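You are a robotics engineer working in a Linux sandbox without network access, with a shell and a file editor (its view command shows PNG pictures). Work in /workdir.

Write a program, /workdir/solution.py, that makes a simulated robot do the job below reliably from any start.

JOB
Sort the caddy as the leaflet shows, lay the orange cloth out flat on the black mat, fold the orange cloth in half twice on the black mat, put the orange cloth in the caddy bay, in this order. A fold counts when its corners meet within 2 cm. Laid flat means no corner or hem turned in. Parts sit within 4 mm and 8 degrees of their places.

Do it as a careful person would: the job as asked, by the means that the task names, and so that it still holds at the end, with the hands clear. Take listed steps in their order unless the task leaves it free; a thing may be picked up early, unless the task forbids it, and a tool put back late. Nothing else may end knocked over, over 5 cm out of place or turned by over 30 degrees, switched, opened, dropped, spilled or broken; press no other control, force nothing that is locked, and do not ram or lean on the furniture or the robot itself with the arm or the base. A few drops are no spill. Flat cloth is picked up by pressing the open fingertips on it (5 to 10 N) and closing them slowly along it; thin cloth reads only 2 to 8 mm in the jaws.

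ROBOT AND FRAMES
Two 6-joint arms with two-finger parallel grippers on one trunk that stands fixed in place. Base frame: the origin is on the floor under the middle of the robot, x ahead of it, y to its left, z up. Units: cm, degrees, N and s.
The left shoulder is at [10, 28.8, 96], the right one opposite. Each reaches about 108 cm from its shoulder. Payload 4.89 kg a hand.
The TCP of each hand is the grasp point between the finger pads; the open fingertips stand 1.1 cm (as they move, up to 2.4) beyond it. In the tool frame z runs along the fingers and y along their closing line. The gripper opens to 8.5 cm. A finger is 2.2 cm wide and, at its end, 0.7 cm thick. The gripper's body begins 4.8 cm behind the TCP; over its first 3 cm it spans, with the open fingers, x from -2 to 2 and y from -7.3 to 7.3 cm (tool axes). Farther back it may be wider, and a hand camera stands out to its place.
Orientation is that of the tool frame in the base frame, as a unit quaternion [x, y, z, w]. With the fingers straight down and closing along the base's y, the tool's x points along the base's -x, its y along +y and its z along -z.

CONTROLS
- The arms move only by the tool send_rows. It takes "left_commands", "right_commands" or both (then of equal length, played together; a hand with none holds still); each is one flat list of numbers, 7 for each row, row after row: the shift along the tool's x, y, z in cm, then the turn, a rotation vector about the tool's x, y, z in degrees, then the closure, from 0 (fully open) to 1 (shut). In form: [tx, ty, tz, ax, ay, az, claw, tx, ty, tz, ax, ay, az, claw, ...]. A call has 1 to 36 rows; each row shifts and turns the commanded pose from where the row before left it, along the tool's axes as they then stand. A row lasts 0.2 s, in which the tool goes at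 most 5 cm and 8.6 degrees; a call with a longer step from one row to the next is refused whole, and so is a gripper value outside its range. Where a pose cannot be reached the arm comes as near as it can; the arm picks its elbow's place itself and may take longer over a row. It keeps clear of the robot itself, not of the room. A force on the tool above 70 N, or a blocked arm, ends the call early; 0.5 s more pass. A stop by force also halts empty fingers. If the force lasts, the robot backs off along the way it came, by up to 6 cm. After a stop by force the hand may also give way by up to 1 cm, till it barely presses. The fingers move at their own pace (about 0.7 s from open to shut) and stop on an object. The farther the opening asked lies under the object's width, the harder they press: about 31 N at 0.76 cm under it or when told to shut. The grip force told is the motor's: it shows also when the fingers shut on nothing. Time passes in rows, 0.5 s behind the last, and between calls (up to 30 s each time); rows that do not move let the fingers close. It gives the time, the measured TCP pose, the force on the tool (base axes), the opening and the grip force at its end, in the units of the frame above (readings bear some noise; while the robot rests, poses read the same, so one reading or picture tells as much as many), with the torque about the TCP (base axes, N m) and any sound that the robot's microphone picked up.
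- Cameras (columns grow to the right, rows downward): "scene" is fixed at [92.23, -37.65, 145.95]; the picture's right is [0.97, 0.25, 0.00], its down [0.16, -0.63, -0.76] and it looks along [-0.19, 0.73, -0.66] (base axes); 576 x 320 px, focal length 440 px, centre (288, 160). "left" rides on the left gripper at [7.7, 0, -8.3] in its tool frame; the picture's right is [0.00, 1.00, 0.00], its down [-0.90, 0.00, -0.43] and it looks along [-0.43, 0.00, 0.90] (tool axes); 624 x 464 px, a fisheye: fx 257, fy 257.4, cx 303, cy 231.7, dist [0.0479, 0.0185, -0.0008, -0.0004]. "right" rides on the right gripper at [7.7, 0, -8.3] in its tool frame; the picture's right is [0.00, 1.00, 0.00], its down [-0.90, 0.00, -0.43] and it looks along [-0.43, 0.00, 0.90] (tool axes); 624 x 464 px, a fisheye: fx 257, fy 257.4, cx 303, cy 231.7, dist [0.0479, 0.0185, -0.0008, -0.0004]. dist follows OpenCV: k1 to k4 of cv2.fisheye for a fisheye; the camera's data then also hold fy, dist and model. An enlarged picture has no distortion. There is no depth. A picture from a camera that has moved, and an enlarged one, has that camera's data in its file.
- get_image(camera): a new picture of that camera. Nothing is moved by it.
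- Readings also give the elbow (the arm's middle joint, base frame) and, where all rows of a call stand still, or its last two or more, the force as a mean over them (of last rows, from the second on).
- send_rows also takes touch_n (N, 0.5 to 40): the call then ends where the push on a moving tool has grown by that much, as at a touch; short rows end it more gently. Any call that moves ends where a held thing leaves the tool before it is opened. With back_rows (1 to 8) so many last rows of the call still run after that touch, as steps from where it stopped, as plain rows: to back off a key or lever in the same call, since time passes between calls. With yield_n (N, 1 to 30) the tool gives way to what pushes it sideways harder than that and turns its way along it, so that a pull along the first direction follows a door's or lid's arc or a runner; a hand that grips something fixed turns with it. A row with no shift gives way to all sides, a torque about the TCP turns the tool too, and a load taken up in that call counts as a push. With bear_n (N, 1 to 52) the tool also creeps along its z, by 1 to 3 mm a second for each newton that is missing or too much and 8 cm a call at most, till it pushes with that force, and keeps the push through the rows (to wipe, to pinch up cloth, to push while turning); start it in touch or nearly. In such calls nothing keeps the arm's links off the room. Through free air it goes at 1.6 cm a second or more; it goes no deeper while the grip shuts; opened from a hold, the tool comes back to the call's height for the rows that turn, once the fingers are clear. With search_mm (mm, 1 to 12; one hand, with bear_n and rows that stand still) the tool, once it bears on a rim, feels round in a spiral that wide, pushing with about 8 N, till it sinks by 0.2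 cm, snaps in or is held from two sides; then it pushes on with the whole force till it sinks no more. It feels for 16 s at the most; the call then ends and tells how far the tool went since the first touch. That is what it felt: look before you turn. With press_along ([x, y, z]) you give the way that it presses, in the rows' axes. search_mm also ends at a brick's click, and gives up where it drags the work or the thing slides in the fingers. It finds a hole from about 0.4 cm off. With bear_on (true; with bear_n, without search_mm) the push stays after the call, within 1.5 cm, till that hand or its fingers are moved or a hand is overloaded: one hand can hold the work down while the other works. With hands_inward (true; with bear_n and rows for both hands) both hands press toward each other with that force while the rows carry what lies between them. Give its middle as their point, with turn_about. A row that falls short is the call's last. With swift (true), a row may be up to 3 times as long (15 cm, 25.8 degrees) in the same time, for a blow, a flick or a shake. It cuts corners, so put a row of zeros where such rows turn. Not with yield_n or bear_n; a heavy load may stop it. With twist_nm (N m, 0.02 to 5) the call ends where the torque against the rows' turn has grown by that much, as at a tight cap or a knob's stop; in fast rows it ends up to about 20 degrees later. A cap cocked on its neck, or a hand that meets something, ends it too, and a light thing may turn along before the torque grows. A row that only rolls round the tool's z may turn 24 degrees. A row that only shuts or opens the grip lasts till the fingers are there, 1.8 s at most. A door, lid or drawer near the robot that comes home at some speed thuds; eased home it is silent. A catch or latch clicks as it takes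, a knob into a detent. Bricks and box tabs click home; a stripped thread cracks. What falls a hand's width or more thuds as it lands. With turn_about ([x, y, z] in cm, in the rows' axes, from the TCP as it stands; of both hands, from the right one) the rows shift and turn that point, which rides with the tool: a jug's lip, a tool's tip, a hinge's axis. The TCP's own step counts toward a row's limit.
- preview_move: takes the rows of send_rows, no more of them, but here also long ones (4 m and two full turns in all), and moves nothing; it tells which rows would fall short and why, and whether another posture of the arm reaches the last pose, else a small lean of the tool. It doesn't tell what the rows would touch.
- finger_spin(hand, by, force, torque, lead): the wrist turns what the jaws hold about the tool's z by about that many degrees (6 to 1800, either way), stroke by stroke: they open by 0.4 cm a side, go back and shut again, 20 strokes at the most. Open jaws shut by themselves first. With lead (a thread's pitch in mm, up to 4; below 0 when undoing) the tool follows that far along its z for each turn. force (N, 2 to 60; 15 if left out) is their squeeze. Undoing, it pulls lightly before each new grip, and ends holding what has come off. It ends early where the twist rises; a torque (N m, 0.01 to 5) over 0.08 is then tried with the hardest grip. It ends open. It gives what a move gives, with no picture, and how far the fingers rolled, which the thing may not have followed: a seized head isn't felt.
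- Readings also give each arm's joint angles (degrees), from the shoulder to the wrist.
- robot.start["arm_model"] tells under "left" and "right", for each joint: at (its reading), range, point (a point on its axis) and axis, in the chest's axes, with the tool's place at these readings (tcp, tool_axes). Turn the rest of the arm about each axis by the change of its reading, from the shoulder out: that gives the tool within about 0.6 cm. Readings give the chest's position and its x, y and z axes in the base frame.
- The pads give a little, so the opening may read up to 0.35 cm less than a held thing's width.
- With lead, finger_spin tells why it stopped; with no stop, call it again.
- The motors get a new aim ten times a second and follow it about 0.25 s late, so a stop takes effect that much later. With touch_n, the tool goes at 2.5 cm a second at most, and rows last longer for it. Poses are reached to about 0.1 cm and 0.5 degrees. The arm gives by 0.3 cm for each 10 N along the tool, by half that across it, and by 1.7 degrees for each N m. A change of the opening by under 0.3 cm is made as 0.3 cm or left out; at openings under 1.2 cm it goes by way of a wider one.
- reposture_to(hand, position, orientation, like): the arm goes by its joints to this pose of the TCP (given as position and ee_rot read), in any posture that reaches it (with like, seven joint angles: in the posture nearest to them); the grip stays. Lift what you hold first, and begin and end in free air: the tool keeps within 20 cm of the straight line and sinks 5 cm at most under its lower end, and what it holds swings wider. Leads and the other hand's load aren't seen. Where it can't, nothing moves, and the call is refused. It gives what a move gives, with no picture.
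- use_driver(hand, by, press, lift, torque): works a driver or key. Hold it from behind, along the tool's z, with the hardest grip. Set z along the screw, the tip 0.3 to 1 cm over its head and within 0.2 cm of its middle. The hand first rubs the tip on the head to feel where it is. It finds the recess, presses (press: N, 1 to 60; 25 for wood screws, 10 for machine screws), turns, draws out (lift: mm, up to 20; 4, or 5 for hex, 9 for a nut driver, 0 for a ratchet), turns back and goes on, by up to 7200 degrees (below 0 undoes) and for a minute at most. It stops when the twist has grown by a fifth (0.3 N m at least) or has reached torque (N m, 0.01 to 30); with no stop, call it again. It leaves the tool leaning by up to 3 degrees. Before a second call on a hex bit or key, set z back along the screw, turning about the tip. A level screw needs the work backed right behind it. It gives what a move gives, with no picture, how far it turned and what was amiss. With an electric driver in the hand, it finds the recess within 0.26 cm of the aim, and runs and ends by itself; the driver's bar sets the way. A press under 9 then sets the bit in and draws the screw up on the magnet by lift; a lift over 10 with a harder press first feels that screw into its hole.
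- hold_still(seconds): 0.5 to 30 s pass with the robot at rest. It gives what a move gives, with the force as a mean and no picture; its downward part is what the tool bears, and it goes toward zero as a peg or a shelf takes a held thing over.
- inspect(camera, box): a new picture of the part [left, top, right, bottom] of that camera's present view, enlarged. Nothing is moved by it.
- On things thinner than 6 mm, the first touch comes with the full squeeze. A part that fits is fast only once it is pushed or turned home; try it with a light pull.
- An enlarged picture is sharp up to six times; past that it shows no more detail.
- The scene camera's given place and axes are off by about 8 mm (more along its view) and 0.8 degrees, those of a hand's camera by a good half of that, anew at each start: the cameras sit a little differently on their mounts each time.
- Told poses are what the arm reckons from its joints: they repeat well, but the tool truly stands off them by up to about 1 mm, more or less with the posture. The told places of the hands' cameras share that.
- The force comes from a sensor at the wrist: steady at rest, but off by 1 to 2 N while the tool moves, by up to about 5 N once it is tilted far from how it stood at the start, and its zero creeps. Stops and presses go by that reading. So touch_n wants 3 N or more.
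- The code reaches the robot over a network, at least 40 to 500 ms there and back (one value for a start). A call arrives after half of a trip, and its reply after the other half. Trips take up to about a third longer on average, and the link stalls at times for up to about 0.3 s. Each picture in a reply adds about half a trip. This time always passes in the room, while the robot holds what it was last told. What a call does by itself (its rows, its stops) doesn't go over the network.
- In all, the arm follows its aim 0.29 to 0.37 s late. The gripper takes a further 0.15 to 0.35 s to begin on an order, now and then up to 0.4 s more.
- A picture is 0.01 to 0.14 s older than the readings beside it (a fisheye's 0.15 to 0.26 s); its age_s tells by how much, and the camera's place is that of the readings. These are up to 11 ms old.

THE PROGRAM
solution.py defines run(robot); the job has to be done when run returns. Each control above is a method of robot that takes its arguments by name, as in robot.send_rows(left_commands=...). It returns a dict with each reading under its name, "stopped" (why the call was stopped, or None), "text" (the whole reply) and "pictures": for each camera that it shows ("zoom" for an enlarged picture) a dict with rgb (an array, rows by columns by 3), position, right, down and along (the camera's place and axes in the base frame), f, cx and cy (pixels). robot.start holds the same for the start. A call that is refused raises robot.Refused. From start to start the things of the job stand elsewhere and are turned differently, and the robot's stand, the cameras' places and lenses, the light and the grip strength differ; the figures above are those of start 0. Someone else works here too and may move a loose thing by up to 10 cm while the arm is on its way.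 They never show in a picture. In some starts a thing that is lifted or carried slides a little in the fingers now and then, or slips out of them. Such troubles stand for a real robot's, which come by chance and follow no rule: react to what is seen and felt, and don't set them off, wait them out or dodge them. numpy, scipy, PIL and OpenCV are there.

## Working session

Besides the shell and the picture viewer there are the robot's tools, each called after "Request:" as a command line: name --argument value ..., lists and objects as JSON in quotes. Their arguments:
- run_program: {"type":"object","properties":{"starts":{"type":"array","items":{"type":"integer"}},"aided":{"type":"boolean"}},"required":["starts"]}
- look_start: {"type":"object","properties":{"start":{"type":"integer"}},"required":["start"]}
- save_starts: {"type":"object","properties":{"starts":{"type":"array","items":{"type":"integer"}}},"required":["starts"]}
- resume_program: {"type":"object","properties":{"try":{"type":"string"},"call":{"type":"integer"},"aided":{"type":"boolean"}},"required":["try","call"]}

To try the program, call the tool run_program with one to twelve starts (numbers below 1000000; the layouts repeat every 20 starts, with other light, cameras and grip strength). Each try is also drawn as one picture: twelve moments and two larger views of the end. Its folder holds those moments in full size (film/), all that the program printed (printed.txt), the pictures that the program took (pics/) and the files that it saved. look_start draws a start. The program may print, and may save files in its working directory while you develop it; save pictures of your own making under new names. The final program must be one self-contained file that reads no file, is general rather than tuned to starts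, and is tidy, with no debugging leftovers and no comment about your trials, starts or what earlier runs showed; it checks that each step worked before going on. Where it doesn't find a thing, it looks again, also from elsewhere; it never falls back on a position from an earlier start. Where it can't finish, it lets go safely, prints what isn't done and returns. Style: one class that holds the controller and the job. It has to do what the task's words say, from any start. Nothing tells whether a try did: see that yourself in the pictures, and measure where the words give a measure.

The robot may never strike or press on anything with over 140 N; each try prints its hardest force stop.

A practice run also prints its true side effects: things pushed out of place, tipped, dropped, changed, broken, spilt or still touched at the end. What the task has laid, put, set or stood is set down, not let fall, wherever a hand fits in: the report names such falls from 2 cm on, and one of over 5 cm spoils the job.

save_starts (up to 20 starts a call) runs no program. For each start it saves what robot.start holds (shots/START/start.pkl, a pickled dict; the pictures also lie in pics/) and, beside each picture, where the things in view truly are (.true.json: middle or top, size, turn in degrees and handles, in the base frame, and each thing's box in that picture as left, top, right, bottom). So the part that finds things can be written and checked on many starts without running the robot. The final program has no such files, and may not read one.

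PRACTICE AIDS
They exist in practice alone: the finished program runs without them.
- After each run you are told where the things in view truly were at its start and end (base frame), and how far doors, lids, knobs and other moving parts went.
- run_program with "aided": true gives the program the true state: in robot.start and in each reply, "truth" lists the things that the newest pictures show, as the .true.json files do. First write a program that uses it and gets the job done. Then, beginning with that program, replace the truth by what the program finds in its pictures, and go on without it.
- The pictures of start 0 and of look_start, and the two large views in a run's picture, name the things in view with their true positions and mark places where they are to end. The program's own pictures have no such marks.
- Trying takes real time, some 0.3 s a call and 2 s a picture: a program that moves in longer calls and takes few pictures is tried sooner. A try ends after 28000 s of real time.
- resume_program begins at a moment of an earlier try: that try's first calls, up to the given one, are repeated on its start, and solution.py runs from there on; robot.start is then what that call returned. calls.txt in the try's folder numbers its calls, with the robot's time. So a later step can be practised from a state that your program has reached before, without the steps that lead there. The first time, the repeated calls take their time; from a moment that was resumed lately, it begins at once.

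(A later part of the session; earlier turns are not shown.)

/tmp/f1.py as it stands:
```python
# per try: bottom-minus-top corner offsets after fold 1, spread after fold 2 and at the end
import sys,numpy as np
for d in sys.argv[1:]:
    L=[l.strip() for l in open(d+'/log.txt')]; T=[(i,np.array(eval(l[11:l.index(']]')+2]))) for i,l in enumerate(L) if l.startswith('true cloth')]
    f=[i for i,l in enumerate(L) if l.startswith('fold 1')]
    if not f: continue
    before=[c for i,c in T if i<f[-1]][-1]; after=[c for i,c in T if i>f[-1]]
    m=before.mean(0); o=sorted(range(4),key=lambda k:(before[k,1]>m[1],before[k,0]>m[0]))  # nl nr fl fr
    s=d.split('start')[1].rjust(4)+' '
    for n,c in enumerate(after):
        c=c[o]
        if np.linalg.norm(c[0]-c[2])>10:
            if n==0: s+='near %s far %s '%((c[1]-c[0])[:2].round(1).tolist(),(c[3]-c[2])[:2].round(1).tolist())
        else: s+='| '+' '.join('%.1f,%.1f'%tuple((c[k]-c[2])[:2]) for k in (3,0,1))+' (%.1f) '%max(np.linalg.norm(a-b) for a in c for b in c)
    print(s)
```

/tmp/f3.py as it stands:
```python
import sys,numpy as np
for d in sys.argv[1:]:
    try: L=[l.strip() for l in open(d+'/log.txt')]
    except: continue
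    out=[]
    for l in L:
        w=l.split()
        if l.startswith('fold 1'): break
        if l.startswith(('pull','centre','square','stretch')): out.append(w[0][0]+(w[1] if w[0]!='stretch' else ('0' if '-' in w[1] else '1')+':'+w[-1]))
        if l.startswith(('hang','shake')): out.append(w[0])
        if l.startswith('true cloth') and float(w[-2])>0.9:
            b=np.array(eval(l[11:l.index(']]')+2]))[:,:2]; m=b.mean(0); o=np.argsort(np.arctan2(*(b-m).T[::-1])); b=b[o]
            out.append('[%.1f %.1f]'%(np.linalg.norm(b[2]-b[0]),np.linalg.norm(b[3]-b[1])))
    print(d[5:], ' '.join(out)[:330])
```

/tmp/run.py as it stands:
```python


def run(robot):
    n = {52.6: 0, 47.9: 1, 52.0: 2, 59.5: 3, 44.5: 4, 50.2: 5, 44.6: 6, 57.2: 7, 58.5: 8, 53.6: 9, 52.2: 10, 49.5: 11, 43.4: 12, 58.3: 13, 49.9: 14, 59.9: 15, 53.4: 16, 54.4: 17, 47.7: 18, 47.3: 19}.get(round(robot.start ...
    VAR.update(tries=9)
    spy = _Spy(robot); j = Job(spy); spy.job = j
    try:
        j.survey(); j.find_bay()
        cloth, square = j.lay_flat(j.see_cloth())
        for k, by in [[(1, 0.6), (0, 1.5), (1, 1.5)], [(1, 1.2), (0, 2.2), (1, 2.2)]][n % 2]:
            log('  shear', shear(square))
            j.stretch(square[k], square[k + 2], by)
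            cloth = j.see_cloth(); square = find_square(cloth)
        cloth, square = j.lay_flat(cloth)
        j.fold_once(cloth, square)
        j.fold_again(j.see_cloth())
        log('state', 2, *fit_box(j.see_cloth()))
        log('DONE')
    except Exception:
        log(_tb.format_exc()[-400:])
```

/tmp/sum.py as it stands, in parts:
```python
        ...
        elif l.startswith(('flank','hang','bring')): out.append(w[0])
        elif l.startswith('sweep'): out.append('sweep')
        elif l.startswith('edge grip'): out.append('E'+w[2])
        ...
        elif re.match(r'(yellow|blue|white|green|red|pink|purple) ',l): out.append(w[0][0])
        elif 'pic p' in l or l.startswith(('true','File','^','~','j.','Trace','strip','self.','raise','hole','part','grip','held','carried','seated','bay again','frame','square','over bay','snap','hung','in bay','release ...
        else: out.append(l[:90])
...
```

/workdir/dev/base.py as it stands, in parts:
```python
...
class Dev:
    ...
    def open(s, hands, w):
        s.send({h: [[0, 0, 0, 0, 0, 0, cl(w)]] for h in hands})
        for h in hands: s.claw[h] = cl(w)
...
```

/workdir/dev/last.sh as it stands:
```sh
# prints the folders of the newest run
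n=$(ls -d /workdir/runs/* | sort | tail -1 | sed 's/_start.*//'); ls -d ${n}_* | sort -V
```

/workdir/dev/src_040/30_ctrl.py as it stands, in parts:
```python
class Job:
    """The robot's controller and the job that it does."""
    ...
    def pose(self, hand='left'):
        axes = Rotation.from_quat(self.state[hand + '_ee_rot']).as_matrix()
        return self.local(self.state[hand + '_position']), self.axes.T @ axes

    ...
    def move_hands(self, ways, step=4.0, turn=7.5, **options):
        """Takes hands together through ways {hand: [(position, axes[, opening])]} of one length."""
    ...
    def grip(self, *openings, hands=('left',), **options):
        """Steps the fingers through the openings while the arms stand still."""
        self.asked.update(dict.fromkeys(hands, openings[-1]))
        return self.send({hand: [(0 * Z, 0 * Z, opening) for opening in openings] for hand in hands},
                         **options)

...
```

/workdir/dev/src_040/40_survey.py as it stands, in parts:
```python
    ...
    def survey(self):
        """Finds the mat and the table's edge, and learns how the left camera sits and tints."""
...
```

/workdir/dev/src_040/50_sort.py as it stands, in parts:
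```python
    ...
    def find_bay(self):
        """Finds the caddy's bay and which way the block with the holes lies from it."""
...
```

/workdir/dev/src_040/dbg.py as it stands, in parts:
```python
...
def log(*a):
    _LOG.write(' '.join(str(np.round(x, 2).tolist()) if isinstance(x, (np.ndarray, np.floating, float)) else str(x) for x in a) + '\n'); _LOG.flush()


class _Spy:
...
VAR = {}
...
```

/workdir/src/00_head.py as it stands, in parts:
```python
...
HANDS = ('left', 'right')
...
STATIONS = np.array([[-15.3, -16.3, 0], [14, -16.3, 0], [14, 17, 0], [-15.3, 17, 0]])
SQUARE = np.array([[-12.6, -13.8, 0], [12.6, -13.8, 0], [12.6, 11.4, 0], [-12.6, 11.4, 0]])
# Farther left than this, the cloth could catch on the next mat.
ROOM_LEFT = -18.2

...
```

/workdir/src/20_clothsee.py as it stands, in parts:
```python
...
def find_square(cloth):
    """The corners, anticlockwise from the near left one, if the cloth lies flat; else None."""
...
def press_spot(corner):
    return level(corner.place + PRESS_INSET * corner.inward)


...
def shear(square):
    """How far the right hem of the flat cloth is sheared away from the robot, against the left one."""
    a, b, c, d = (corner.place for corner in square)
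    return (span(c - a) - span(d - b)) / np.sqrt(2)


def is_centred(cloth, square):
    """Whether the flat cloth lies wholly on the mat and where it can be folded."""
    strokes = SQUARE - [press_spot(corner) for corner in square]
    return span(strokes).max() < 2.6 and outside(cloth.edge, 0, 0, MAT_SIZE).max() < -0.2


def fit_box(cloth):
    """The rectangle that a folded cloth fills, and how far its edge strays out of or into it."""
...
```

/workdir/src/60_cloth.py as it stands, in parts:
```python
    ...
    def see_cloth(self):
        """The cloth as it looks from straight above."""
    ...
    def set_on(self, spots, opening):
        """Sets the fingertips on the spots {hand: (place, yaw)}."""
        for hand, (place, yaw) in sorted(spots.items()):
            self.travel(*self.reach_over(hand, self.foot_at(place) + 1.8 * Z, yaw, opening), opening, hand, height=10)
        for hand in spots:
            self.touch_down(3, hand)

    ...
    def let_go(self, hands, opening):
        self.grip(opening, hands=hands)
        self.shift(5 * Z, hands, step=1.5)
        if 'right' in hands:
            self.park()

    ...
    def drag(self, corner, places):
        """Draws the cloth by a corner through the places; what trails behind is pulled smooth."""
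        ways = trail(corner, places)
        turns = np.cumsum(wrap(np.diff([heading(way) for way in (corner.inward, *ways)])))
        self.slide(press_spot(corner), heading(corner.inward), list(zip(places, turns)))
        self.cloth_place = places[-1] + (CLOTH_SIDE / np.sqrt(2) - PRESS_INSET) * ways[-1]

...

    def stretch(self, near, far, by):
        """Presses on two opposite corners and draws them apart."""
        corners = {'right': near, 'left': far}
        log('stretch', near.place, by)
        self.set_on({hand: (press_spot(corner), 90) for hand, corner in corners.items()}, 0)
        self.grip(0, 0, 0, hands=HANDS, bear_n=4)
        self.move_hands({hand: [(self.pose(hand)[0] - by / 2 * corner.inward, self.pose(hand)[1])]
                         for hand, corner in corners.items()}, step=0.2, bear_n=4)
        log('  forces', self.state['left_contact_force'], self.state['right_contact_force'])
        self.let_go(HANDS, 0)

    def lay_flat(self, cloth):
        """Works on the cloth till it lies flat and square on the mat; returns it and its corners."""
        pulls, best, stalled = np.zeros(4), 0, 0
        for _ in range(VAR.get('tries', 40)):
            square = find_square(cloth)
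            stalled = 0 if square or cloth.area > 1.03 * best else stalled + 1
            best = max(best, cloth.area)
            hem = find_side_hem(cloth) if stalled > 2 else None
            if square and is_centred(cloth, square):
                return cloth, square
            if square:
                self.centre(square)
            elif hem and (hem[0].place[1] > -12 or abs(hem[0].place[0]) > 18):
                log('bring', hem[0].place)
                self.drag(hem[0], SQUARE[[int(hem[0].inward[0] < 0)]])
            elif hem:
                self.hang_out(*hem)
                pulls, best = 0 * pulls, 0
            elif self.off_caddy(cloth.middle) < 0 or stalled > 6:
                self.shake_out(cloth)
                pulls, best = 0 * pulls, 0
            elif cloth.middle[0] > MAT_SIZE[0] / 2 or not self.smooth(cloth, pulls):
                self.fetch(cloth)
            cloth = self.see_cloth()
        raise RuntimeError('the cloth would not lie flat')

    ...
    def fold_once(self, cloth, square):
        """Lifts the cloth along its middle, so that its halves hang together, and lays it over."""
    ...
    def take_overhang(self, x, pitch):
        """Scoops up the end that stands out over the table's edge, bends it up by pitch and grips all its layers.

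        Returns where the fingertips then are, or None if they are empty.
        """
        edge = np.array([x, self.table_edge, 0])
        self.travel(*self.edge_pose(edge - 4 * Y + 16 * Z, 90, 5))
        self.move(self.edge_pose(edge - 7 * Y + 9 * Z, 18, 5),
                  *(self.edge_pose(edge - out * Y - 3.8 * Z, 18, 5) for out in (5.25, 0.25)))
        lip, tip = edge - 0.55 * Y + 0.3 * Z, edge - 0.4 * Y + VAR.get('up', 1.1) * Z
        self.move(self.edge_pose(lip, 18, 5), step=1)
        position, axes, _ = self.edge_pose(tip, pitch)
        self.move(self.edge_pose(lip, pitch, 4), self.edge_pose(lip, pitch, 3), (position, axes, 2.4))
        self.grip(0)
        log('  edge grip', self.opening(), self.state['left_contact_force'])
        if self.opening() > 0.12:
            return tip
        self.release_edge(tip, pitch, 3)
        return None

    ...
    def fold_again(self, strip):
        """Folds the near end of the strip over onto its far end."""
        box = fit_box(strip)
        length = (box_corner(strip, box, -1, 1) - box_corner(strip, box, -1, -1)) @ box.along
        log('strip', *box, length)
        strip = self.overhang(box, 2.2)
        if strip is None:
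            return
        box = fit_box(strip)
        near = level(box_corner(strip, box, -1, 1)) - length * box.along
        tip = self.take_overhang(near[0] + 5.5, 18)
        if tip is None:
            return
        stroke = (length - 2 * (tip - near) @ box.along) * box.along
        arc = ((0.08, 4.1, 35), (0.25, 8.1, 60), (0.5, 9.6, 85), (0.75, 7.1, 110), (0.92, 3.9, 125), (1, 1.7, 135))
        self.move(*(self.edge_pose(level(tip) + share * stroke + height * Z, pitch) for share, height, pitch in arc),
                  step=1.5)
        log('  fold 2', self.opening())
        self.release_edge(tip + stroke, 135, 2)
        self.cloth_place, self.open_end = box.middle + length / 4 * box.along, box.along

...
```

```bash
cd /workdir; python3 - <<'E'
p='src/60_cloth.py'; s=open(p).read()
a=s.index("    def stretch("); b=s.index("    def lay_flat")
s=s[:a]+'''    def stretch(self, square):
        """Takes the shear out of the flat cloth by drawing the ends of its shorter diagonal apart."""
        corners = {'right': square[1], 'left': square[3]}
        each = min(1.1 * shear(square), 1.4)
        log('stretch', square[1].place, each)
        self.set_on({hand: (press_spot(corner), 90) for hand, corner in corners.items()}, 0)
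        self.grip(0, 0, 0, hands=HANDS, bear_n=4)
        self.move_hands({hand: [(self.pose(hand)[0] - each * corner.inward, self.pose(hand)[1])]
                         for hand, corner in corners.items()}, step=0.2, bear_n=4)
        log('  forces', self.state['left_contact_force'], self.state['right_contact_force'])
        self.let_go(HANDS, 0)

'''+s[b:]
s=s.replace("pulls, best, stalled = np.zeros(4), 0, 0\n","pulls, best, stalled, stretches = np.zeros(4), 0, 0, 0\n")
s=s.replace('''            if square and is_centred(cloth, square):
                return cloth, square
            if square:
''','''            if square and is_centred(cloth, square):
                if shear(square) < 0.3 * (1 + stretches):
                    return cloth, square
                self.stretch(square)
                stretches += 1
            elif square:
''')
open(p,'w').write(s)
p='src/00_head.py'; s=open(p).read()
s=s.replace("ROOM_LEFT = -18.2","ROOM_LEFT = -16.2")
s=s.replace("# Farther left than this, the cloth could catch on the next mat.","# Trailing corners are kept to the right of this, lest they catch on the neighbouring mat.")
open(p,'w').write(s)
E
cat > /tmp/run3.py <<'E'


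def run(robot):
    n = %s.get(round(robot.start['left_position'][0], 1), 0)
    VAR.update(tries=12)
    spy = _Spy(robot); j = Job(spy); spy.job = j
    try:
        j.survey(); j.find_bay()
        cloth = j.see_cloth()
        if n %% 2:
            stretch = j.stretch; sh = globals()['shear']; globals()['shear'] = lambda s: 0
            cloth, square = j.lay_flat(cloth); globals()['shear'] = sh
            for k in (2, 0):
                log('pull', k); j.drag(square[k], STATIONS[[k]]); cloth = j.see_cloth(); square = find_square(cloth)
                if not square: break
        cloth, square = j.lay_flat(cloth)
        j.fold_once(cloth, square)
        j.fold_again(j.see_cloth())
        log('state', 2, *fit_box(j.see_cloth()))
        log('DONE')
    except Exception:
        log(_tb.format_exc()[-400:])
E
python3 /tmp/mkv.py /tmp/run3.py; sh mk.sh /tmp/run.py; sed -i "s/'released','shear'/'released','shear','forces'/; s/        elif l.startswith('sweep')/        elif l.startswith('stretch'): out.append('S'+w[-1])\n        elif l.startswith('sweep')/" /tmp/sum.py
```

```text
20
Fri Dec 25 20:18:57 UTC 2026
```

Request:
run_program --starts '[4,5,6,7,8,9,10,11]' --aided true

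```text
start 4: the program ran to its end; ended at 316 s after 122 calls; force stops 0; side effects: none; picture: runs/046_start4/film.png
truly, at the start (base frame, cm): blue guitar polish bottle middle [83.8, 27.0, 79.1], turned -45.0 degrees; yellow fretboard oil bottle middle [88.5, 22.3, 78.6], turned -45.0 degrees; green string cleaner bottle middle [77.4, 25.3, 78.1], turned -45.0 degrees; white nut lubricant bottle middle [86.8, 15.9, 77.6], turned -45.0 degrees; red wax pot middle [75.7, 18.9, 76.5], turned -45.0 degrees; purple coarse fret eraser middle [80.4, 14.2, 76.7], turned -45.0 degrees; pink fine fret eraser middle [82.1, 20.6, 76.7], turned -45.0 degrees; orange cloth middle [96.6, 35.7, 75.6], its own corners [[96.6, 45.8, 74.1], [87.1, 35.0, 74.1], [99.2, 26.5, 74.1], [108.1, 36.4, 74.2]], 32% lying open; black mat top [66.5, 44.6, 74.2], turned -45.0 degrees; caddy bay top [82.1, 20.6, 74.7], turned -45.0 degrees; blue t-shirt middle [32.8, 81.8, 77.1], its own corners (two of the hem, then the upper outer ends) [[25.4, 80.7, 74.4], [29.5, 80.1, 74.4], [39.2, 78.4, 74.3], [22.3, 84.5, 74.3]], the middle of its top edge [43.8, 88.8, 75.6], 18% lying open
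truly, at the end (base frame, cm): blue guitar polish bottle middle [83.8, 27.0, 79.1], turned -45.0 degrees; yellow fretboard oil bottle middle [88.5, 22.3, 78.6], turned -45.0 degrees; green string cleaner bottle middle [77.4, 25.3, 78.1], turned -45.0 degrees; white nut lubricant bottle middle [86.8, 15.9, 77.6], turned -45.0 degrees; red wax pot middle [75.7, 18.9, 76.5], turned -45.0 degrees; purple coarse fret eraser middle [80.4, 14.2, 76.7], turned -45.0 degrees; pink fine fret eraser middle [82.1, 20.6, 76.7], turned -45.0 degrees; orange cloth middle [69.2, 40.0, 74.7], its own corners [[69.1, 49.3, 74.5], [69.1, 48.7, 75.2], [69.6, 49.4, 74.3], [69.2, 49.3, 74.4]], 29% lying open; black mat top [66.5, 44.6, 74.2], turned -45.0 degrees; caddy bay top [82.1, 20.6, 74.7], turned -45.0 degrees

start 5: the program ran to its end; ended at 347 s after 146 calls; force stops 0; side effects: none; picture: runs/046_start5/film.png
truly, at the start (base frame, cm): blue guitar polish bottle middle [83.8, 27.0, 79.1], turned -45.0 degrees; yellow fretboard oil bottle middle [88.5, 22.3, 78.6], turned -45.0 degrees; green string cleaner bottle middle [77.4, 25.2, 78.1], turned -45.0 degrees; white nut lubricant bottle middle [86.8, 15.9, 77.6], turned -45.0 degrees; red wax pot middle [75.7, 18.9, 76.5], turned -45.0 degrees; purple coarse fret eraser middle [80.4, 14.2, 76.7], turned -45.0 degrees; pink fine fret eraser middle [82.1, 20.6, 76.7], turned -45.0 degrees; orange cloth middle [96.6, 35.7, 75.6], its own corners [[96.6, 45.8, 74.1], [87.1, 35.0, 74.1], [99.2, 26.5, 74.1], [108.1, 36.4, 74.2]], 32% lying open; black mat top [66.5, 44.6, 74.2], turned -45.0 degrees; caddy bay top [82.1, 20.6, 74.7], turned -45.0 degrees; blue t-shirt middle [32.9, 81.8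, 77.1], its own corners (two of the hem, then the upper outer ends) [[25.4, 80.7, 74.4], [29.5, 80.1, 74.4], [39.2, 78.3, 74.3], [22.3, 84.5, 74.3]], the middle of its top edge [43.8, 88.8, 75.6], 18% lying open
truly, at the end (base frame, cm): blue guitar polish bottle middle [83.8, 27.0, 79.1], turned -45.0 degrees; yellow fretboard oil bottle middle [88.5, 22.3, 78.6], turned -45.0 degrees; green string cleaner bottle middle [77.4, 25.2, 78.1], turned -45.0 degrees; white nut lubricant bottle middle [86.8, 15.9, 77.6], turned -45.0 degrees; red wax pot middle [75.7, 18.9, 76.5], turned -45.0 degrees; purple coarse fret eraser middle [80.4, 14.2, 76.7], turned -45.0 degrees; pink fine fret eraser middle [82.1, 20.6, 76.7], turned -45.0 degrees; orange cloth middle [68.6, 40.4, 74.7], its own corners [[68.2, 50.1, 74.6], [68.2, 49.4, 75.1], [69.0, 49.6, 74.3], [68.8, 49.8, 74.5]], 27% lying open; black mat top [66.5, 44.6, 74.2], turned -45.0 degrees; caddy bay top [82.1, 20.6, 74.7], turned -45.0 degrees

start 6: the program ran to its end; ended at 334 s after 153 calls; force stops 0; side effects: none; picture: runs/046_start6/film.png
truly, at the start (base frame, cm): blue guitar polish bottle middle [83.8, 27.0, 79.1], turned -45.0 degrees; yellow fretboard oil bottle middle [88.5, 22.3, 78.6], turned -45.0 degrees; green string cleaner bottle middle [77.4, 25.2, 78.1], turned -45.0 degrees; white nut lubricant bottle middle [86.8, 15.9, 77.6], turned -45.0 degrees; red wax pot middle [75.7, 18.9, 76.5], turned -45.0 degrees; purple coarse fret eraser middle [80.4, 14.2, 76.7], turned -45.0 degrees; pink fine fret eraser middle [82.1, 20.6, 76.7], turned -45.0 degrees; orange cloth middle [96.6, 35.7, 75.6], its own corners [[96.6, 45.8, 74.1], [87.1, 35.0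, 74.1], [99.2, 26.5, 74.1], [108.1, 36.4, 74.2]], 32% lying open; black mat top [66.5, 44.6, 74.2], turned -45.0 degrees; caddy bay top [82.1, 20.6, 74.7], turned -45.0 degrees; care kit caddy middle [86.3, 16.3, 75.3], turned -45.0 degrees; blue t-shirt middle [32.9, 81.8, 77.1], its own corners (two of the hem, then the upper outer ends) [[25.4, 80.7, 74.4], [29.5, 80.1, 74.4], [39.2, 78.3, 74.3], [22.3, 84.5, 74.3]], the middle of its top edge [43.8, 88.8, 75.6], 18% lying open
truly, at the end (base frame, cm): blue guitar polish bottle middle [83.8, 27.0, 79.1], turned -45.0 degrees; yellow fretboard oil bottle middle [88.5, 22.3, 78.6], turned -45.0 degrees; green string cleaner bottle middle [77.4, 25.2, 78.1], turned -45.0 degrees; white nut lubricant bottle middle [86.8, 15.9, 77.6], turned -45.0 degrees; red wax pot middle [75.7, 18.9, 76.5], turned -45.0 degrees; purple coarse fret eraser middle [80.4, 14.2, 76.7], turned -45.0 degrees; pink fine fret eraser middle [82.1, 20.6, 76.7], turned -45.0 degrees; orange cloth middle [69.5, 39.5, 74.7], its own corners [[69.4, 49.1, 74.8], [69.4, 48.5, 75.4], [69.7, 48.7, 74.3], [69.6, 49.0, 74.4]], 27% lying open; black mat top [66.5, 44.6, 74.2], turned -45.0 degrees; caddy bay top [82.1, 20.6, 74.7], turned -45.0 degrees

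start 7: the program ran to its end; ended at 328 s after 154 calls; force stops 0; side effects: none; picture: runs/046_start7/film.png
truly, at the start (base frame, cm): blue guitar polish bottle middle [83.8, 27.0, 79.1], turned -45.0 degrees; yellow fretboard oil bottle middle [88.5, 22.3, 78.6], turned -45.0 degrees; green string cleaner bottle middle [77.4, 25.2, 78.1], turned -45.0 degrees; white nut lubricant bottle middle [86.8, 15.9, 77.6], turned -45.0 degrees; red wax pot middle [75.7, 18.9, 76.5], turned -45.0 degrees; purple coarse fret eraser middle [80.4, 14.2, 76.7], turned -45.0 degrees; pink fine fret eraser middle [82.1, 20.6, 76.7], turned -45.0 degrees; orange cloth middle [96.6, 35.7, 75.6], its own corners [[96.6, 45.8, 74.1], [87.1, 35.0, 74.1], [99.2, 26.5, 74.1], [108.1, 36.4, 74.2]], 32% lying open; black mat top [66.5, 44.6, 74.2], turned -45.0 degrees; caddy bay top [82.1, 20.6, 74.7], turned -45.0 degrees
truly, at the end (base frame, cm): blue guitar polish bottle middle [83.8, 27.0, 79.1], turned -45.0 degrees; yellow fretboard oil bottle middle [88.5, 22.3, 78.6], turned -45.0 degrees; green string cleaner bottle middle [77.4, 25.2, 78.1], turned -45.0 degrees; white nut lubricant bottle middle [86.8, 15.9, 77.6], turned -45.0 degrees; red wax pot middle [75.7, 18.9, 76.5], turned -45.0 degrees; purple coarse fret eraser middle [80.4, 14.2, 76.7], turned -45.0 degrees; pink fine fret eraser middle [82.1, 20.6, 76.7], turned -45.0 degrees; orange cloth middle [68.8, 40.3, 74.7], its own corners [[68.4, 49.8, 74.6], [68.4, 49.3, 75.0], [69.1, 49.6, 74.3], [69.0, 49.9, 74.4]], 27% lying open; black mat top [66.5, 44.6, 74.2], turned -45.0 degrees; caddy bay top [82.1, 20.6, 74.7], turned -45.0 degrees

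start 8: the program ran to its end; ended at 313 s after 130 calls; force stops 0; side effects: none; picture: runs/046_start8/film.png
truly, at the start (base frame, cm): blue guitar polish bottle middle [83.8, 27.0, 79.1], turned -45.0 degrees; yellow fretboard oil bottle middle [88.5, 22.3, 78.6], turned -45.0 degrees; green string cleaner bottle middle [77.4, 25.2, 78.1], turned -45.0 degrees; white nut lubricant bottle middle [86.8, 15.9, 77.6], turned -45.0 degrees; red wax pot middle [75.7, 18.9, 76.5], turned -45.0 degrees; purple coarse fret eraser middle [80.4, 14.2, 76.7], turned -45.0 degrees; pink fine fret eraser middle [82.1, 20.6, 76.7], turned -45.0 degrees; orange cloth middle [96.6, 35.7, 75.6], its own corners [[96.6, 45.8, 74.1], [87.1, 35.0, 74.1], [99.2, 26.5, 74.1], [108.1, 36.4, 74.2]], 32% lying open; black mat top [66.5, 44.6, 74.2], turned -45.0 degrees; caddy bay top [82.1, 20.6, 74.7], turned -45.0 degrees
truly, at the end (base frame, cm): blue guitar polish bottle middle [83.8, 27.0, 79.1], turned -45.0 degrees; yellow fretboard oil bottle middle [88.5, 22.3, 78.6], turned -45.0 degrees; green string cleaner bottle middle [77.4, 25.2, 78.1], turned -45.0 degrees; white nut lubricant bottle middle [86.8, 15.9, 77.6], turned -45.0 degrees; red wax pot middle [75.7, 18.9, 76.5], turned -45.0 degrees; purple coarse fret eraser middle [80.4, 14.2, 76.7], turned -45.0 degrees; pink fine fret eraser middle [82.1, 20.6, 76.7], turned -45.0 degrees; orange cloth middle [69.4, 39.5, 74.7], its own corners [[69.3, 48.8, 75.1], [69.3, 48.4, 75.3], [69.7, 48.8, 74.3], [69.5, 48.8, 74.3]], 27% lying open; black mat top [66.5, 44.6, 74.2], turned -45.0 degrees; caddy bay top [82.1, 20.6, 74.7], turned -45.0 degrees

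start 9: the program ran to its end; ended at 319 s after 146 calls; force stops 0; side effects: none; picture: runs/046_start9/film.png
truly, at the start (base frame, cm): blue guitar polish bottle middle [83.8, 27.0, 79.1], turned -45.0 degrees; yellow fretboard oil bottle middle [88.5, 22.3, 78.6], turned -45.0 degrees; green string cleaner bottle middle [77.4, 25.2, 78.1], turned -45.0 degrees; white nut lubricant bottle middle [86.8, 15.9, 77.6], turned -45.0 degrees; red wax pot middle [75.7, 18.9, 76.5], turned -45.0 degrees; purple coarse fret eraser middle [80.4, 14.2, 76.7], turned -45.0 degrees; pink fine fret eraser middle [82.1, 20.6, 76.7], turned -45.0 degrees; orange cloth middle [96.6, 35.7, 75.6], its own corners [[96.6, 45.8, 74.1], [87.1, 35.0, 74.1], [99.2, 26.5, 74.1], [108.1, 36.4, 74.2]], 32% lying open; black mat top [66.5, 44.6, 74.2], turned -45.0 degrees; caddy bay top [82.1, 20.6, 74.7], turned -45.0 degrees
truly, at the end (base frame, cm): blue guitar polish bottle middle [83.8, 27.0, 79.1], turned -45.0 degrees; yellow fretboard oil bottle middle [88.5, 22.3, 78.6], turned -45.0 degrees; green string cleaner bottle middle [77.4, 25.2, 78.1], turned -45.0 degrees; white nut lubricant bottle middle [86.8, 15.9, 77.6], turned -45.0 degrees; red wax pot middle [75.7, 18.9, 76.5], turned -45.0 degrees; purple coarse fret eraser middle [80.4, 14.2, 76.7], turned -45.0 degrees; pink fine fret eraser middle [82.1, 20.6, 76.7], turned -45.0 degrees; orange cloth middle [69.0, 40.3, 74.7], its own corners [[68.7, 49.7, 74.5], [68.6, 49.3, 75.1], [69.5, 49.6, 74.3], [69.2, 49.7, 74.4]], 28% lying open; black mat top [66.5, 44.6, 74.2], turned -45.0 degrees; caddy bay top [82.1, 20.6, 74.7], turned -45.0 degrees

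start 10: the program ran to its end; ended at 292 s after 122 calls; force stops 0; side effects: none; picture: runs/046_start10/film.png
truly, at the start (base frame, cm): blue guitar polish bottle middle [83.8, 27.0, 79.1], turned -45.0 degrees; yellow fretboard oil bottle middle [88.5, 22.3, 78.6], turned -45.0 degrees; green string cleaner bottle middle [77.4, 25.2, 78.1], turned -45.0 degrees; white nut lubricant bottle middle [86.8, 15.9, 77.6], turned -45.0 degrees; red wax pot middle [75.7, 18.9, 76.5], turned -45.0 degrees; purple coarse fret eraser middle [80.4, 14.2, 76.7], turned -45.0 degrees; pink fine fret eraser middle [82.1, 20.6, 76.7], turned -45.0 degrees; orange cloth middle [96.6, 35.7, 75.6], its own corners [[96.6, 45.8, 74.1], [87.1, 35.0, 74.1], [99.2, 26.5, 74.1], [108.1, 36.4, 74.2]], 32% lying open; black mat top [66.5, 44.6, 74.2], turned -45.0 degrees; caddy bay top [82.1, 20.6, 74.7], turned -45.0 degrees
truly, at the end (base frame, cm): blue guitar polish bottle middle [83.8, 27.0, 79.1], turned -45.0 degrees; yellow fretboard oil bottle middle [88.5, 22.3, 78.6], turned -45.0 degrees; green string cleaner bottle middle [77.4, 25.2, 78.1], turned -45.0 degrees; white nut lubricant bottle middle [86.8, 15.9, 77.6], turned -45.0 degrees; red wax pot middle [75.7, 18.9, 76.5], turned -45.0 degrees; purple coarse fret eraser middle [80.4, 14.2, 76.7], turned -45.0 degrees; pink fine fret eraser middle [82.1, 20.6, 76.7], turned -45.0 degrees; orange cloth middle [69.1, 40.1, 74.7], its own corners [[68.8, 49.7, 74.5], [68.5, 49.1, 75.1], [69.6, 49.3, 74.3], [69.1, 49.2, 74.4]], 29% lying open; black mat top [66.5, 44.6, 74.2], turned -45.0 degrees; caddy bay top [82.1, 20.6, 74.7], turned -45.0 degrees

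start 11: the program ran to its end; ended at 341 s after 146 calls; force stops 0; side effects: none; picture: runs/046_start11/film.png
truly, at the start (base frame, cm): blue guitar polish bottle middle [83.8, 27.0, 79.1], turned -45.0 degrees; yellow fretboard oil bottle middle [88.5, 22.3, 78.6], turned -45.0 degrees; green string cleaner bottle middle [77.4, 25.2, 78.1], turned -45.0 degrees; white nut lubricant bottle middle [86.8, 15.9, 77.6], turned -45.0 degrees; red wax pot middle [75.7, 18.9, 76.5], turned -45.0 degrees; purple coarse fret eraser middle [80.4, 14.2, 76.7], turned -45.0 degrees; pink fine fret eraser middle [82.1, 20.6, 76.7], turned -45.0 degrees; orange cloth middle [96.6, 35.7, 75.6], its own corners [[96.6, 45.8, 74.1], [87.1, 35.0, 74.1], [99.2, 26.5, 74.1], [108.1, 36.4, 74.2]], 32% lying open; black mat top [66.5, 44.6, 74.2], turned -45.0 degrees; caddy bay top [82.1, 20.6, 74.7], turned -45.0 degrees
truly, at the end (base frame, cm): blue guitar polish bottle middle [83.8, 27.0, 79.1], turned -45.0 degrees; yellow fretboard oil bottle middle [88.5, 22.3, 78.6], turned -45.0 degrees; green string cleaner bottle middle [77.4, 25.2, 78.1], turned -45.0 degrees; white nut lubricant bottle middle [86.8, 15.9, 77.6], turned -45.0 degrees; red wax pot middle [75.7, 18.9, 76.5], turned -45.0 degrees; purple coarse fret eraser middle [80.4, 14.2, 76.7], turned -45.0 degrees; pink fine fret eraser middle [82.1, 20.6, 76.7], turned -45.0 degrees; orange cloth middle [68.9, 40.3, 74.7], its own corners [[68.5, 49.9, 74.6], [68.6, 49.3, 75.2], [69.4, 49.6, 74.3], [69.1, 49.7, 74.4]], 28% lying open; black mat top [66.5, 44.6, 74.2], turned -45.0 degrees; caddy bay top [82.1, 20.6, 74.7], turned -45.0 degrees
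```

```bash
cd /workdir; D=$(sh dev/last.sh); python3 /tmp/f1.py $D; python3 /tmp/f3.py $D; python3 /tmp/sum.py $D; for d in $D; do grep -hE "shear|forces|edge grip|Error" $d/log.txt | tr '\n' ' '; echo; done;  for d in $D; do grep -A3 -m1 "^pull 3" $d/log.txt | grep true | cut -c1-120; done
```

```text
   4 near [0.5, 0.4] far [0.1, 0.3] | 0.2,0.4 -0.1,-0.1 0.3,-0.5 (1.3) 
   5 near [0.7, 0.1] far [0.2, 0.0] | 0.2,0.0 -0.7,-0.2 -0.2,-0.7 (1.1) 
   6 near [0.8, -0.1] far [0.2, 0.1] | 0.3,-0.2 -0.2,-0.1 0.2,-0.5 (1.1) 
   7 near [0.6, 0.0] far [0.2, 0.0] | 0.3,-0.1 -0.3,-0.5 0.0,-0.8 (1.0) 
   8 near [0.7, -0.2] far [0.2, 0.2] | 0.1,0.2 -0.1,-0.1 0.1,-0.4 (1.2) 
   9 near [0.5, 0.1] far [0.3, 0.3] | 0.3,0.2 -0.3,-0.3 -0.1,-0.7 (1.3) 
  10 near [0.3, 0.5] far [0.2, 0.3] | 0.3,0.5 -0.6,0.2 -0.4,-0.5 (1.5) 
  11 near [0.6, 0.1] far [0.3, 0.1] | 0.3,0.1 -0.5,-0.3 0.0,-0.7 (1.2) 
dir/runs/046_start4 p1 p3 [39.7 38.6] c1 [39.3 38.5] s1:0.41 [39.5 39.0]
dir/runs/046_start5 p1 p3 [39.5 38.8] c1 [39.4 38.9] p2 [39.8 38.8] p0 [40.0 38.8] c2 [39.9 38.8] s1:0.72 [39.5 39.6]
dir/runs/046_start6 p3 p1 p0 p2 p0 p2 [39.7 37.6] c0 [40.0 37.7] s1:1.28 [38.6 39.6]
dir/runs/046_start7 p2 p3 [39.5 35.7] p1 [39.6 38.3] c3 [39.6 38.7] p2 [39.7 38.4] p0 [40.2 38.6] c2 [40.1 38.5] s1:0.91 [39.2 39.6]
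dir/runs/046_start8 p2 [39.6 31.7] p3 [39.6 36.2] p1 [39.8 38.3] c3 [39.8 38.6] s1:0.95 [38.8 39.5]
dir/runs/046_start9 p1 p3 [39.6 38.8] c1 [39.5 38.9] p2 [39.8 38.8] p0 [39.8 38.8] c2 [39.8 38.8] s1:0.61 [39.5 39.5]
dir/runs/046_start10 p1 p3 [39.5 38.7] c1 [39.5 38.8] s1:0.38 [39.6 39.0]
dir/runs/046_start11 p1 p3 [39.5 38.4] c1 [39.5 38.5] p2 [39.8 38.6] p0 [40.0 38.7] c2 [40.0 38.8] s1:0.73 [39.6 39.5]
4: | A0.3 flank | A0.43 sweep | A0.76 pull1 | A0.75 pull3 | A1.0 c1 | A1.0 S0.41 | A1.01 P0.29/0.29 | A0.51(m0.9) | A0.5(m1.2) o2.0 E0.29 | A0.26(m1.3) [13.76x14.01 b0.73] DONE
5: | A0.31 flank | A0.44 sweep | A0.75 pull1 | A0.78 pull3 | A1.0 c1 | A1.0 pull2 | A1.01 pull0 | A1.01 c2 | A1.01 S0.72 | A1.0 P0.28/0.28 | A0.51(m0.9) | A0.5(m1.1) o2.02 E0.24 | A0.26(m1.1) [13.91x13.92 b0.53] DONE
6: | A0.31 flank | A0.48 flank | A0.58 pull3 | A0.63 pull1 | A0.72 pull0 | A0.82 pull2 | A0.86 pull0 | A0.85 pull2 | A1.0 c0 | A1.0 S1.28 | A0.98 P0.27/0.27 | A0.51(m0.9) | A0.5(m1.3) o1.85 E0.23 | A0.26(m1.1) [13.88x13.86 b0.51] DONE
7: | A0.31 flank | A0.44 sweep | A0.77 pull2 | A0.87 pull3 | A0.96 pull1 | A1.0 c3 | A1.0 pull2 | A1.0 pull0 | A1.0 c2 | A1.0 S0.91 | A0.99 P0.27/0.27 | A0.51(m0.9) | A0.5(m1.2) o1.92 E0.24 | A0.27(m1.0) [13.91x14.12 b0.61] DONE
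8: | A0.31 flank | A0.47 sweep | A0.77 pull2 | A0.93 pull3 | A0.98 pull1 | A1.01 c3 | A1.01 S0.95 | A1.0 P0.29/0.29 | A0.51(m1.0) | A0.5(m1.2) o1.95 E0.25 | A0.26(m1.2) [13.87x14.0 b0.5] DONE
9: | A0.31 flank | A0.46 sweep | A0.76 pull1 | A0.75 pull3 | A1.01 c1 | A1.01 pull2 | A1.01 pull0 | A1.01 c2 | A1.01 S0.61 | A1.01 P0.26/0.26 | A0.51(m0.9) | A0.5(m1.3) o1.98 E0.26 | A0.26(m1.3) [13.89x14.03 b0.64] DONE
10: | A0.31 flank | A0.45 sweep | A0.76 pull1 | A0.79 pull3 | A1.0 c1 | A1.0 S0.38 | A1.01 P0.27/0.27 | A0.51(m0.7) | A0.49(m0.9) o2.05 E0.24 | A0.26(m1.5) [13.78x13.81 b0.76] DONE
11: | A0.31 flank | A0.45 sweep | A0.76 pull1 | A0.75 pull3 | A0.99 c1 | A1.0 pull2 | A1.01 pull0 | A1.01 c2 | A1.01 S0.73 | A1.01 P0.29/0.29 | A0.51(m0.8) | A0.49(m1.1) o2.02 E0.24 | A0.26(m1.2) [13.83x13.78 b0.56] DONE
  forces [0.4, -0.8, 4.6] [-0.9, 0.3, 3.8]   shear 0.06   edge grip 0.29 [-0.5, -0.8, 3.2] 
  forces [-0.5, -1.7, 4.0] [0.4, 2.0, 3.0]   shear -0.36   edge grip 0.24 [0.2, -0.2, 0.0] 
  forces [1.2, -1.3, 3.9] [0.1, 2.2, 4.5]   shear -0.96   edge grip 0.23 [-2.0, 2.7, 2.1] 
  forces [0.0, -1.7, 2.2] [-0.2, 1.8, 4.7]   shear -0.59   edge grip 0.24 [2.3, -1.7, -1.5] 
  forces [0.2, -2.7, 4.0] [-0.5, 1.4, 3.4]   shear -0.77   edge grip 0.25 [1.2, 1.1, 0.2] 
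  forces [0.8, -1.5, 4.2] [-0.1, 1.7, 4.0]   shear -0.17   edge grip 0.26 [-1.5, -0.8, 5.5] 
  forces [0.7, -0.5, 4.4] [-0.1, 0.8, 2.7]   shear 0.34   edge grip 0.24 [2.2, 2.1, 2.6] 
  forces [-0.7, -1.4, 4.1] [-0.8, 1.5, 3.4]   shear -0.12   edge grip 0.24 [1.5, -0.6, -1.5] 
     true cloth [[-18.3, -13.1, 0.3], [9.0, -16.6, 0.2], [13.6, 10.5, 0.2], [-14.0, 14.4, 0.2]] 1.0 0.8
     true cloth [[-18.3, -12.5, 0.2], [8.9, -16.2, 0.2], [13.3, 11.2, 0.2], [-14.2, 15.0, 0.2]] 1.0 0.7
     true cloth [[-15.5, 18.5, 0.2], [5.1, 3.5, 0.2], [13.0, 19.3, 0.0], [0.9, 28.6, 0.4]] 0.64 3.7
     true cloth [[-13.9, -9.5, 1.1], [12.7, -2.8, 0.2], [11.3, 20.9, -0.0], [-16.5, 17.8, 0.1]] 0.97 2.5
     true cloth [[-14.0, -9.7, 1.0], [12.8, -3.6, 0.3], [11.2, 20.9, 0.1], [-16.5, 17.7, 0.2]] 0.99 2.2
     true cloth [[-19.2, -11.7, 0.8], [8.3, -16.1, 0.1], [13.1, 11.2, 0.1], [-14.4, 15.4, 0.1]] 1.0 0.8
     true cloth [[-18.3, -13.1, 0.2], [8.9, -17.2, 0.2], [13.8, 10.0, 0.2], [-13.7, 14.2, 0.2]] 1.0 0.7
     true cloth [[-18.8, -12.7, 0.9], [8.8, -16.6, 0.2], [13.6, 9.9, 0.2], [-13.7, 14.5, 0.2]] 1.0 1.1
```

```bash
cd /workdir; python3 - <<'E'
p='src/60_cloth.py'; s=open(p).read()
s=s.replace("each = min(1.1 * shear(square), 1.4)","each = np.clip(1.1 * shear(square), 0.6, 1.4)")
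s=s.replace("if shear(square) < 0.3 * (1 + stretches):","if shear(square) < 0.25 + 0.4 * stretches:")
s=s.replace("(length - 2 * (tip - near) @ box.along) * box.along","(length - 2 * (tip - near) @ box.along + 0.7) * box.along")
s=s.replace("VAR.get('up', 1.1)","1.1")
open(p,'w').write(s)
E
cp -r src dev/src_046; cat src/50_sort.py; sed -n '/^white/,$p' runs/043_start41/log.txt | grep -v "true [bygrp]" | cut -c1-150 | head -40
```

```text
    # ------------------------------------------------------------ caddy

    def find_bay(self):
        """Finds the caddy's bay and which way the block with the holes lies from it."""
        def is_lined(rgb, places):
            return ndimage.uniform_filter((rgb.max(2) < 75) & (rgb[..., 1] > rgb[..., 2]), 30, float) > 0.4

        def woodiness(yaw):
            red, green, _ = cv2.split(plan(view, self.block_middle(yaw), BLOCK_LENGTH / 2, 4)[0] + 1.0)
            return np.mean((red > 1.28 * green) & (red < 1.7 * green))

        beside = (MAT_SIZE[0] + BAY_SIZE[0]) / 2 * X
        for middle in (beside, beside + 12 * (X - Y), beside + 12 * (X + Y), -beside):
            view = self.look_down(middle, 42, 26)
            middle, yaw, score = match_outline(view, middle + CADDY_TOP * Z, BAY_SIZE, 15, 3,
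                                               range(0, 90, 4), is_lined, 0.08)
            if score > 0.4:
                break
        else:
            raise RuntimeError('the caddy was not found')
        view = self.look_down(middle, 40, 24)
        old_bay, old_yaw = self.bay, self.bay_yaw
        self.bay, yaw, _ = match_outline(view, middle, BAY_SIZE, 2, 8, yaw + np.arange(-3, 4), floor=0.05)
        self.bay_yaw = wrap(max(yaw + np.arange(0, 360, 90), key=woodiness))
        for known in (self.rough_holes, self.holes, self.places):
            for part, (place, yaw) in known.items():
                turn = wrap(self.bay_yaw - old_yaw)
                known[part] = self.bay + spin(turn) @ (place - old_bay), yaw + turn
        return view

    def view_caddy(self):
        """A view of the whole caddy, which is sought anew if it is not where it was."""
        if self.bay is not None:
            view = self.look_down(self.bay, 40, 24)
            middle, _, score = match_outline(view, self.bay, BAY_SIZE, 1, 8, [self.bay_yaw], floor=0.05)
            log('bay again', middle - self.bay, score)
            if score > 0.4 and span(middle - self.bay) < 0.3:
                return view
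        return self.find_bay()

    def block_middle(self, yaw):
        return level(self.bay) + spin(yaw) @ X * (BAY_SIZE[0] + BLOCK_LENGTH) / 2 + CADDY_TOP * Z

    def off_bay(self, points):
        return outside(points, self.bay, self.bay_yaw, BAY_SIZE)

    def off_caddy(self, points):
        block = outside(points, self.block_middle(self.bay_yaw), self.bay_yaw, (BLOCK_LENGTH, BAY_SIZE[1]))
        return np.minimum(self.off_bay(points), block) - CADDY_WALL

    def find_hole(self, part):
        """The middle of the floor of the hole that fits a part, and its yaw, or None."""
        block = self.block_middle(self.bay_yaw)

        def in_block(rgb, places):
            return outside(places, block, self.bay_yaw, (BLOCK_LENGTH - 2, BAY_SIZE[1] - 2)) < 0

        if part not in self.rough_holes:
            view = self.look_down(block, 34, 11)
            for other in PARTS[PARTS.index(part):]:
                self.rough_holes[other] = match_outline(view, block, np.add(other.size, HOLE_PLAY), 11, 20,
                                                        self.bay_yaw + np.array([0, 90]), in_block)[:2]
        middle, yaw = self.rough_holes.pop(part)
        view = self.look_down(middle, 24, 4.5)
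        middle, _, score = match_outline(view, middle, np.add(part.size, HOLE_PLAY), 1.2, 30, [yaw], floor=0.03)
        log('hole', middle, score)
        if score < 0.55:
            return None
        self.holes[part] = middle, yaw
        return middle - HOLE_DEPTH * Z, yaw

    # ------------------------------------------------------------ finding the parts

    def foot_at(self, point):
        """The place under point on which a part would stand."""
        if self.off_bay(point) < 0:
            height = BAY_FLOOR
        elif self.off_caddy(point) < 0:
            height = CADDY_TOP
        else:
            height = 0 if outside(point, 0, 0, MAT_SIZE) < 0 else TABLE_TOP
        return level(point) + height * Z

    def spot_part(self, view, part):
        """Rough places where a part may stand, in the bay or round it; the likeliest first."""
        floor = level(self.bay) + BAY_FLOOR * Z
        if part.lid:
            rim, _, score = match_outline(view, floor + part.rim * Z, part.size, 22, 10,
                                          allowed=partial(may_stand, part), floor=0.03)
            return [self.foot_at(rim)] if score > 0.35 else []
        rgb, places = plan(view, floor + 0.7 * part.rim * Z, 24, 8)
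        labels, _ = ndimage.label(ndimage.binary_opening(has_colour(rgb, part)))
        sizes = np.bincount(labels.ravel())
        patches = [(places[labels == label].mean(0), sizes[label])
                   for label in np.flatnonzero((sizes >= 25) & (sizes < 2500))]
        patches.sort(key=lambda patch: (self.off_bay(patch[0]) > 0.5, -patch[1]))
        return [self.foot_at(place) for place, _ in patches
                if self.off_bay(place) < 13 and place[1] > self.table_edge][:4]

    def find_part(self, part, foot):
        """Where a part stands, seen from straight above a rough place: its foot and yaw, or None."""
        for _ in range(3):
            view = self.look_down(foot, 24, 5.5)
            rim, yaw, score = match_outline(view, foot + part.rim * Z, part.size, 2.5, 25,
                                            range(0, 180, 4) if len(part.size) > 1 else [0],
                                            partial(may_stand, part), 0.03)
            log('part', rim, yaw, score)
            if score < (0.3 if part.lid else 0.42):
                return None
            foot = rim - part.rim * Z
            if span(foot - view.origin) < 1.0:
                break
        return foot, yaw

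    def is_seated(self, part):
        """Whether a part is seen standing in its hole."""
        if part not in self.holes:
            return False
        middle, yaw = self.holes[part]
        seen = self.find_part(part, middle - HOLE_DEPTH * Z)
        if seen is None or span(seen[0] - middle) > 0.35:
            return False
        log('seated', seen[0] - middle)
        self.places[part] = seen
        return len(part.size) == 1 or abs(wrap(seen[1] - yaw, 180)) < 8

    # ------------------------------------------------------------ sorting

    def clearance(self, points, part):
        """The least distance of points from the other parts."""
        gaps = [np.maximum(outside(points, foot, yaw, other.size), points[..., 2] - foot[2] - other.height).min()
                for other, (foot, yaw) in self.places.items() if other != part]
        return min(gaps, default=np.inf)

    def plan_grip(self, part, start, goal):
        """The grip with the most room at both places: the TCP from the foot, axes, turn and width."""
        is_round = len(part.size) == 1
        turn = 0.0 if is_round else wrap(goal[1] - start[1], 180)
        yaws = np.arange(0, 360, 15) if is_round else start[1] + np.arange(0, 360, 90)
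        options = []
        for yaw, pitch in itertools.product(yaws, (-12, -20, -26, -33)):
            width = part.size[-1 if abs(wrap(yaw - start[1], 180)) < 45 else 0]
            axes = attitude(yaw, pitch)
            tip = max(HOLE_DEPTH + 0.45, part.rim - 2.4) * Z
            offset = tip - axes[:, 2] * finger_length(width) + 1.1 * abs(axes[2, 0]) * Z
            offset -= level(offset) * 0.25
            room = min(self.clearance(foot + (offset + hand_shape(width + gap) @ axes.T) @ spin(angle).T, part)
                       for foot, angle, gap in ((start[0], 0, 1.4), (goal[0], turn, 0.7)))
            merit = min(room, 0.7) - abs(wrap(yaw - 180)) / 400 - abs(pitch + 24) / 200
            options.append((merit, offset, axes, width))
        for merit, offset, axes, width in sorted(options, key=lambda option: -option[0]):
            if all(self.joints('left', foot + spin(angle) @ offset, spin(angle) @ axes) is not None
                   for foot, angle in ((start[0], 0), (goal[0], turn))):
                log('grip', merit, offset, heading(-axes[:, 0]), np.degrees(np.arcsin(axes[2, 0])), turn, width)
                return offset, axes, turn, width
        raise RuntimeError('the %s is out of reach' % part.name)

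    def settle(self, position, axes):
        """Moves to a pose and trims off what the arm missed it by."""
        self.move((position, axes), step=1.5)
        for _ in range(2):
            if np.linalg.norm(self.pose()[0] - position) > 0.03:
                self.move((position, axes))

    def holds(self, width):
        return abs(self.opening() - width + 0.15) < 0.35

    def seat(self, end, axes, width):
        """Lowers the held part into its hole, feeling round if it meets the rim; True once it is in."""
        ahead, above = unit(level(axes[:, 0])), HOLE_DEPTH + 1.1
        for along, across in ((-0.06, 0), (-0.2, 0), (0.08, 0), (-0.06, 0.12), (-0.06, -0.12), (-0.35, 0),
                              (0.22, 0), (-0.5, 0), (0.36, 0)):
            aim = end + along * ahead + across * axes[:, 1]
            self.settle(aim + above * Z, axes)
            if not self.holds(width):
                log('lost', self.opening(), self.state['left_grip_force'], self.pose()[0][2] - end[2])
                break
            self.move((aim - 0.5 * Z, axes), step=0.2, touch_n=4)
            height = self.pose()[0][2] - end[2]
            log('down', along, across, height, self.state['left_contact_force'], self.opening())
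            if height < 1.1:
                return True
            above = max(height, HOLE_DEPTH) + 0.4
            self.shift((above - height) * Z, step=0.5)
        return False

    def move_part(self, part, start, goal):
        """Takes a part from start to its hole; one that will not go in is put back."""
        offset, axes, turn, width = self.plan_grip(part, start, goal)
        position, rise = start[0] + offset, (part.height - offset[2] + 2.8) * Z
        self.travel(position + rise, axes, width + 1.4, height=max(13, position[2] + rise[2]))
        if self.move((position, axes), step=0.5, touch_n=5):
            self.settle(position, axes)
            self.grip(width - 0.8)
            self.grip(0)
            log('held', self.pose()[0] - position, self.opening(), self.state['left_grip_force'])
        if self.holds(width):
            offset = self.pose()[0] - start[0]
            offset -= axes[:, 1] * (offset @ axes[:, 1])
            load = np.vstack([offset + hand_shape(width) @ axes.T, outline(part.size, 16)[0] @ spin(start[1]).T])
            for height in np.arange(CADDY_TOP + 1.1, 11, 0.5):
                way = np.linspace(level(start[0]), level(goal[0]), 25) + height * Z
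                if self.clearance(way[:, None] + load, part) > 0.5:
                    break
            turned, end = spin(turn) @ axes, goal[0] + spin(turn) @ offset
            route = (way[0] + offset, axes), (end + (height - goal[0][2]) * Z, turned)
            self.move(*route, step=2)
            log('carried', height, self.opening(), self.state['left_contact_force'])
            if self.holds(width) and not self.seat(end, turned, width) and self.holds(width):
                log('put back')
                self.move(*route[::-1], step=2)
                self.move((position - 0.3 * Z, axes), step=0.3, touch_n=4)
        self.grip(max(width + 0.7, self.opening()))
        self.shift(rise, step=1.5)

    def sort_part(self, part):
        """Puts a part into its hole and sees that it is there, in several tries if need be."""
        for attempt in range(5):
            view = self.view_caddy()
            for other in PARTS[PARTS.index(part) + 1:]:
                for foot in self.spot_part(view, other)[:1]:
                    self.places[other] = foot, self.bay_yaw
            feet = self.spot_part(view, part)
            if attempt:
                feet += self.spot_part(self.look_down(self.bay + 9 * spin(100 * attempt) @ X, 40, 30), part)
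            log(part.name, np.array(feet))
            goal = self.find_hole(part)
            start = next(filter(None, (self.find_part(part, foot) for foot in feet)), None) if goal else None
            if start:
                self.move_part(part, start, goal)
            if self.is_seated(part):
                return
        raise RuntimeError('the %s could not be put into its hole' % part.name)
white bottle [[34.17, -6.16, 0.5], [40.49, -0.15, 2.4]]
  #115 pic p026 left
hole [46.76, -4.04, 2.4] 0.84
  #118 pic p027 left
part [34.56, -6.03, 4.3] 0.0 0.92
grip 0.54 [-0.4, -0.69, 5.12] -120.0 26.0 0.0 1.9
held [-0.06, 0.01, -0.02] 1.89 24.2
  #127 STOP stopped in row 7 (left hand): the held thing left the tool; the comman
carried 3.5 0.0 [0.9, -0.6, -0.7]
  #133 pic p028 left
part [46.76, -4.04, 4.2] 0.0 0.0
  #136 pic p029 left
bay again [-0.02, -0.02, 0.0] 0.83
  #139 pic p030 left
white bottle [[29.2, 0.64, 0.5], [40.49, -0.15, 2.4], [29.18, 1.0, 0.5], [25.15, -19.25, -0.2]]
  #142 pic p031 left
  #145 pic p032 left
hole [46.74, -4.07, 2.4] 0.83
  #148 pic p033 left
part [30.07, 1.36, 4.3] -0.0 0.48
  #151 pic p034 left
part [30.15, 1.43, 4.3] 0.0 0.47
grip 0.54 [-0.4, -0.69, 5.12] -120.0 26.0 0.0 1.9
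held [-0.02, -0.0, -0.02] 0.0 25.1
  #165 pic p035 left
part [46.74, -4.07, 4.2] 0.0 0.0
  #168 pic p036 left
bay again [0.02, -0.02, 0.0] 0.84
  #171 pic p037 left
white bottle [[29.21, 0.65, 0.5], [40.49, -0.15, 2.4], [28.93, 0.55, 0.5], [41.29, 0.08, 2.4]]
  #174 pic p038 left
  #177 pic p039 left
hole [46.76, -4.07, 2.4] 0.84
  #180 pic p040 left
part [30.09, 1.35, 4.3] -0.0 0.48
  #183 pic p041 left
part [30.16, 1.45, 4.3] 0.0 0.48
grip 0.54 [-0.4, -0.69, 5.12] -120.0 26.0 0.0 1.9
held [0.01, -0.02, 0.09] 0.0 21.8
  #197 pic p042 left
```

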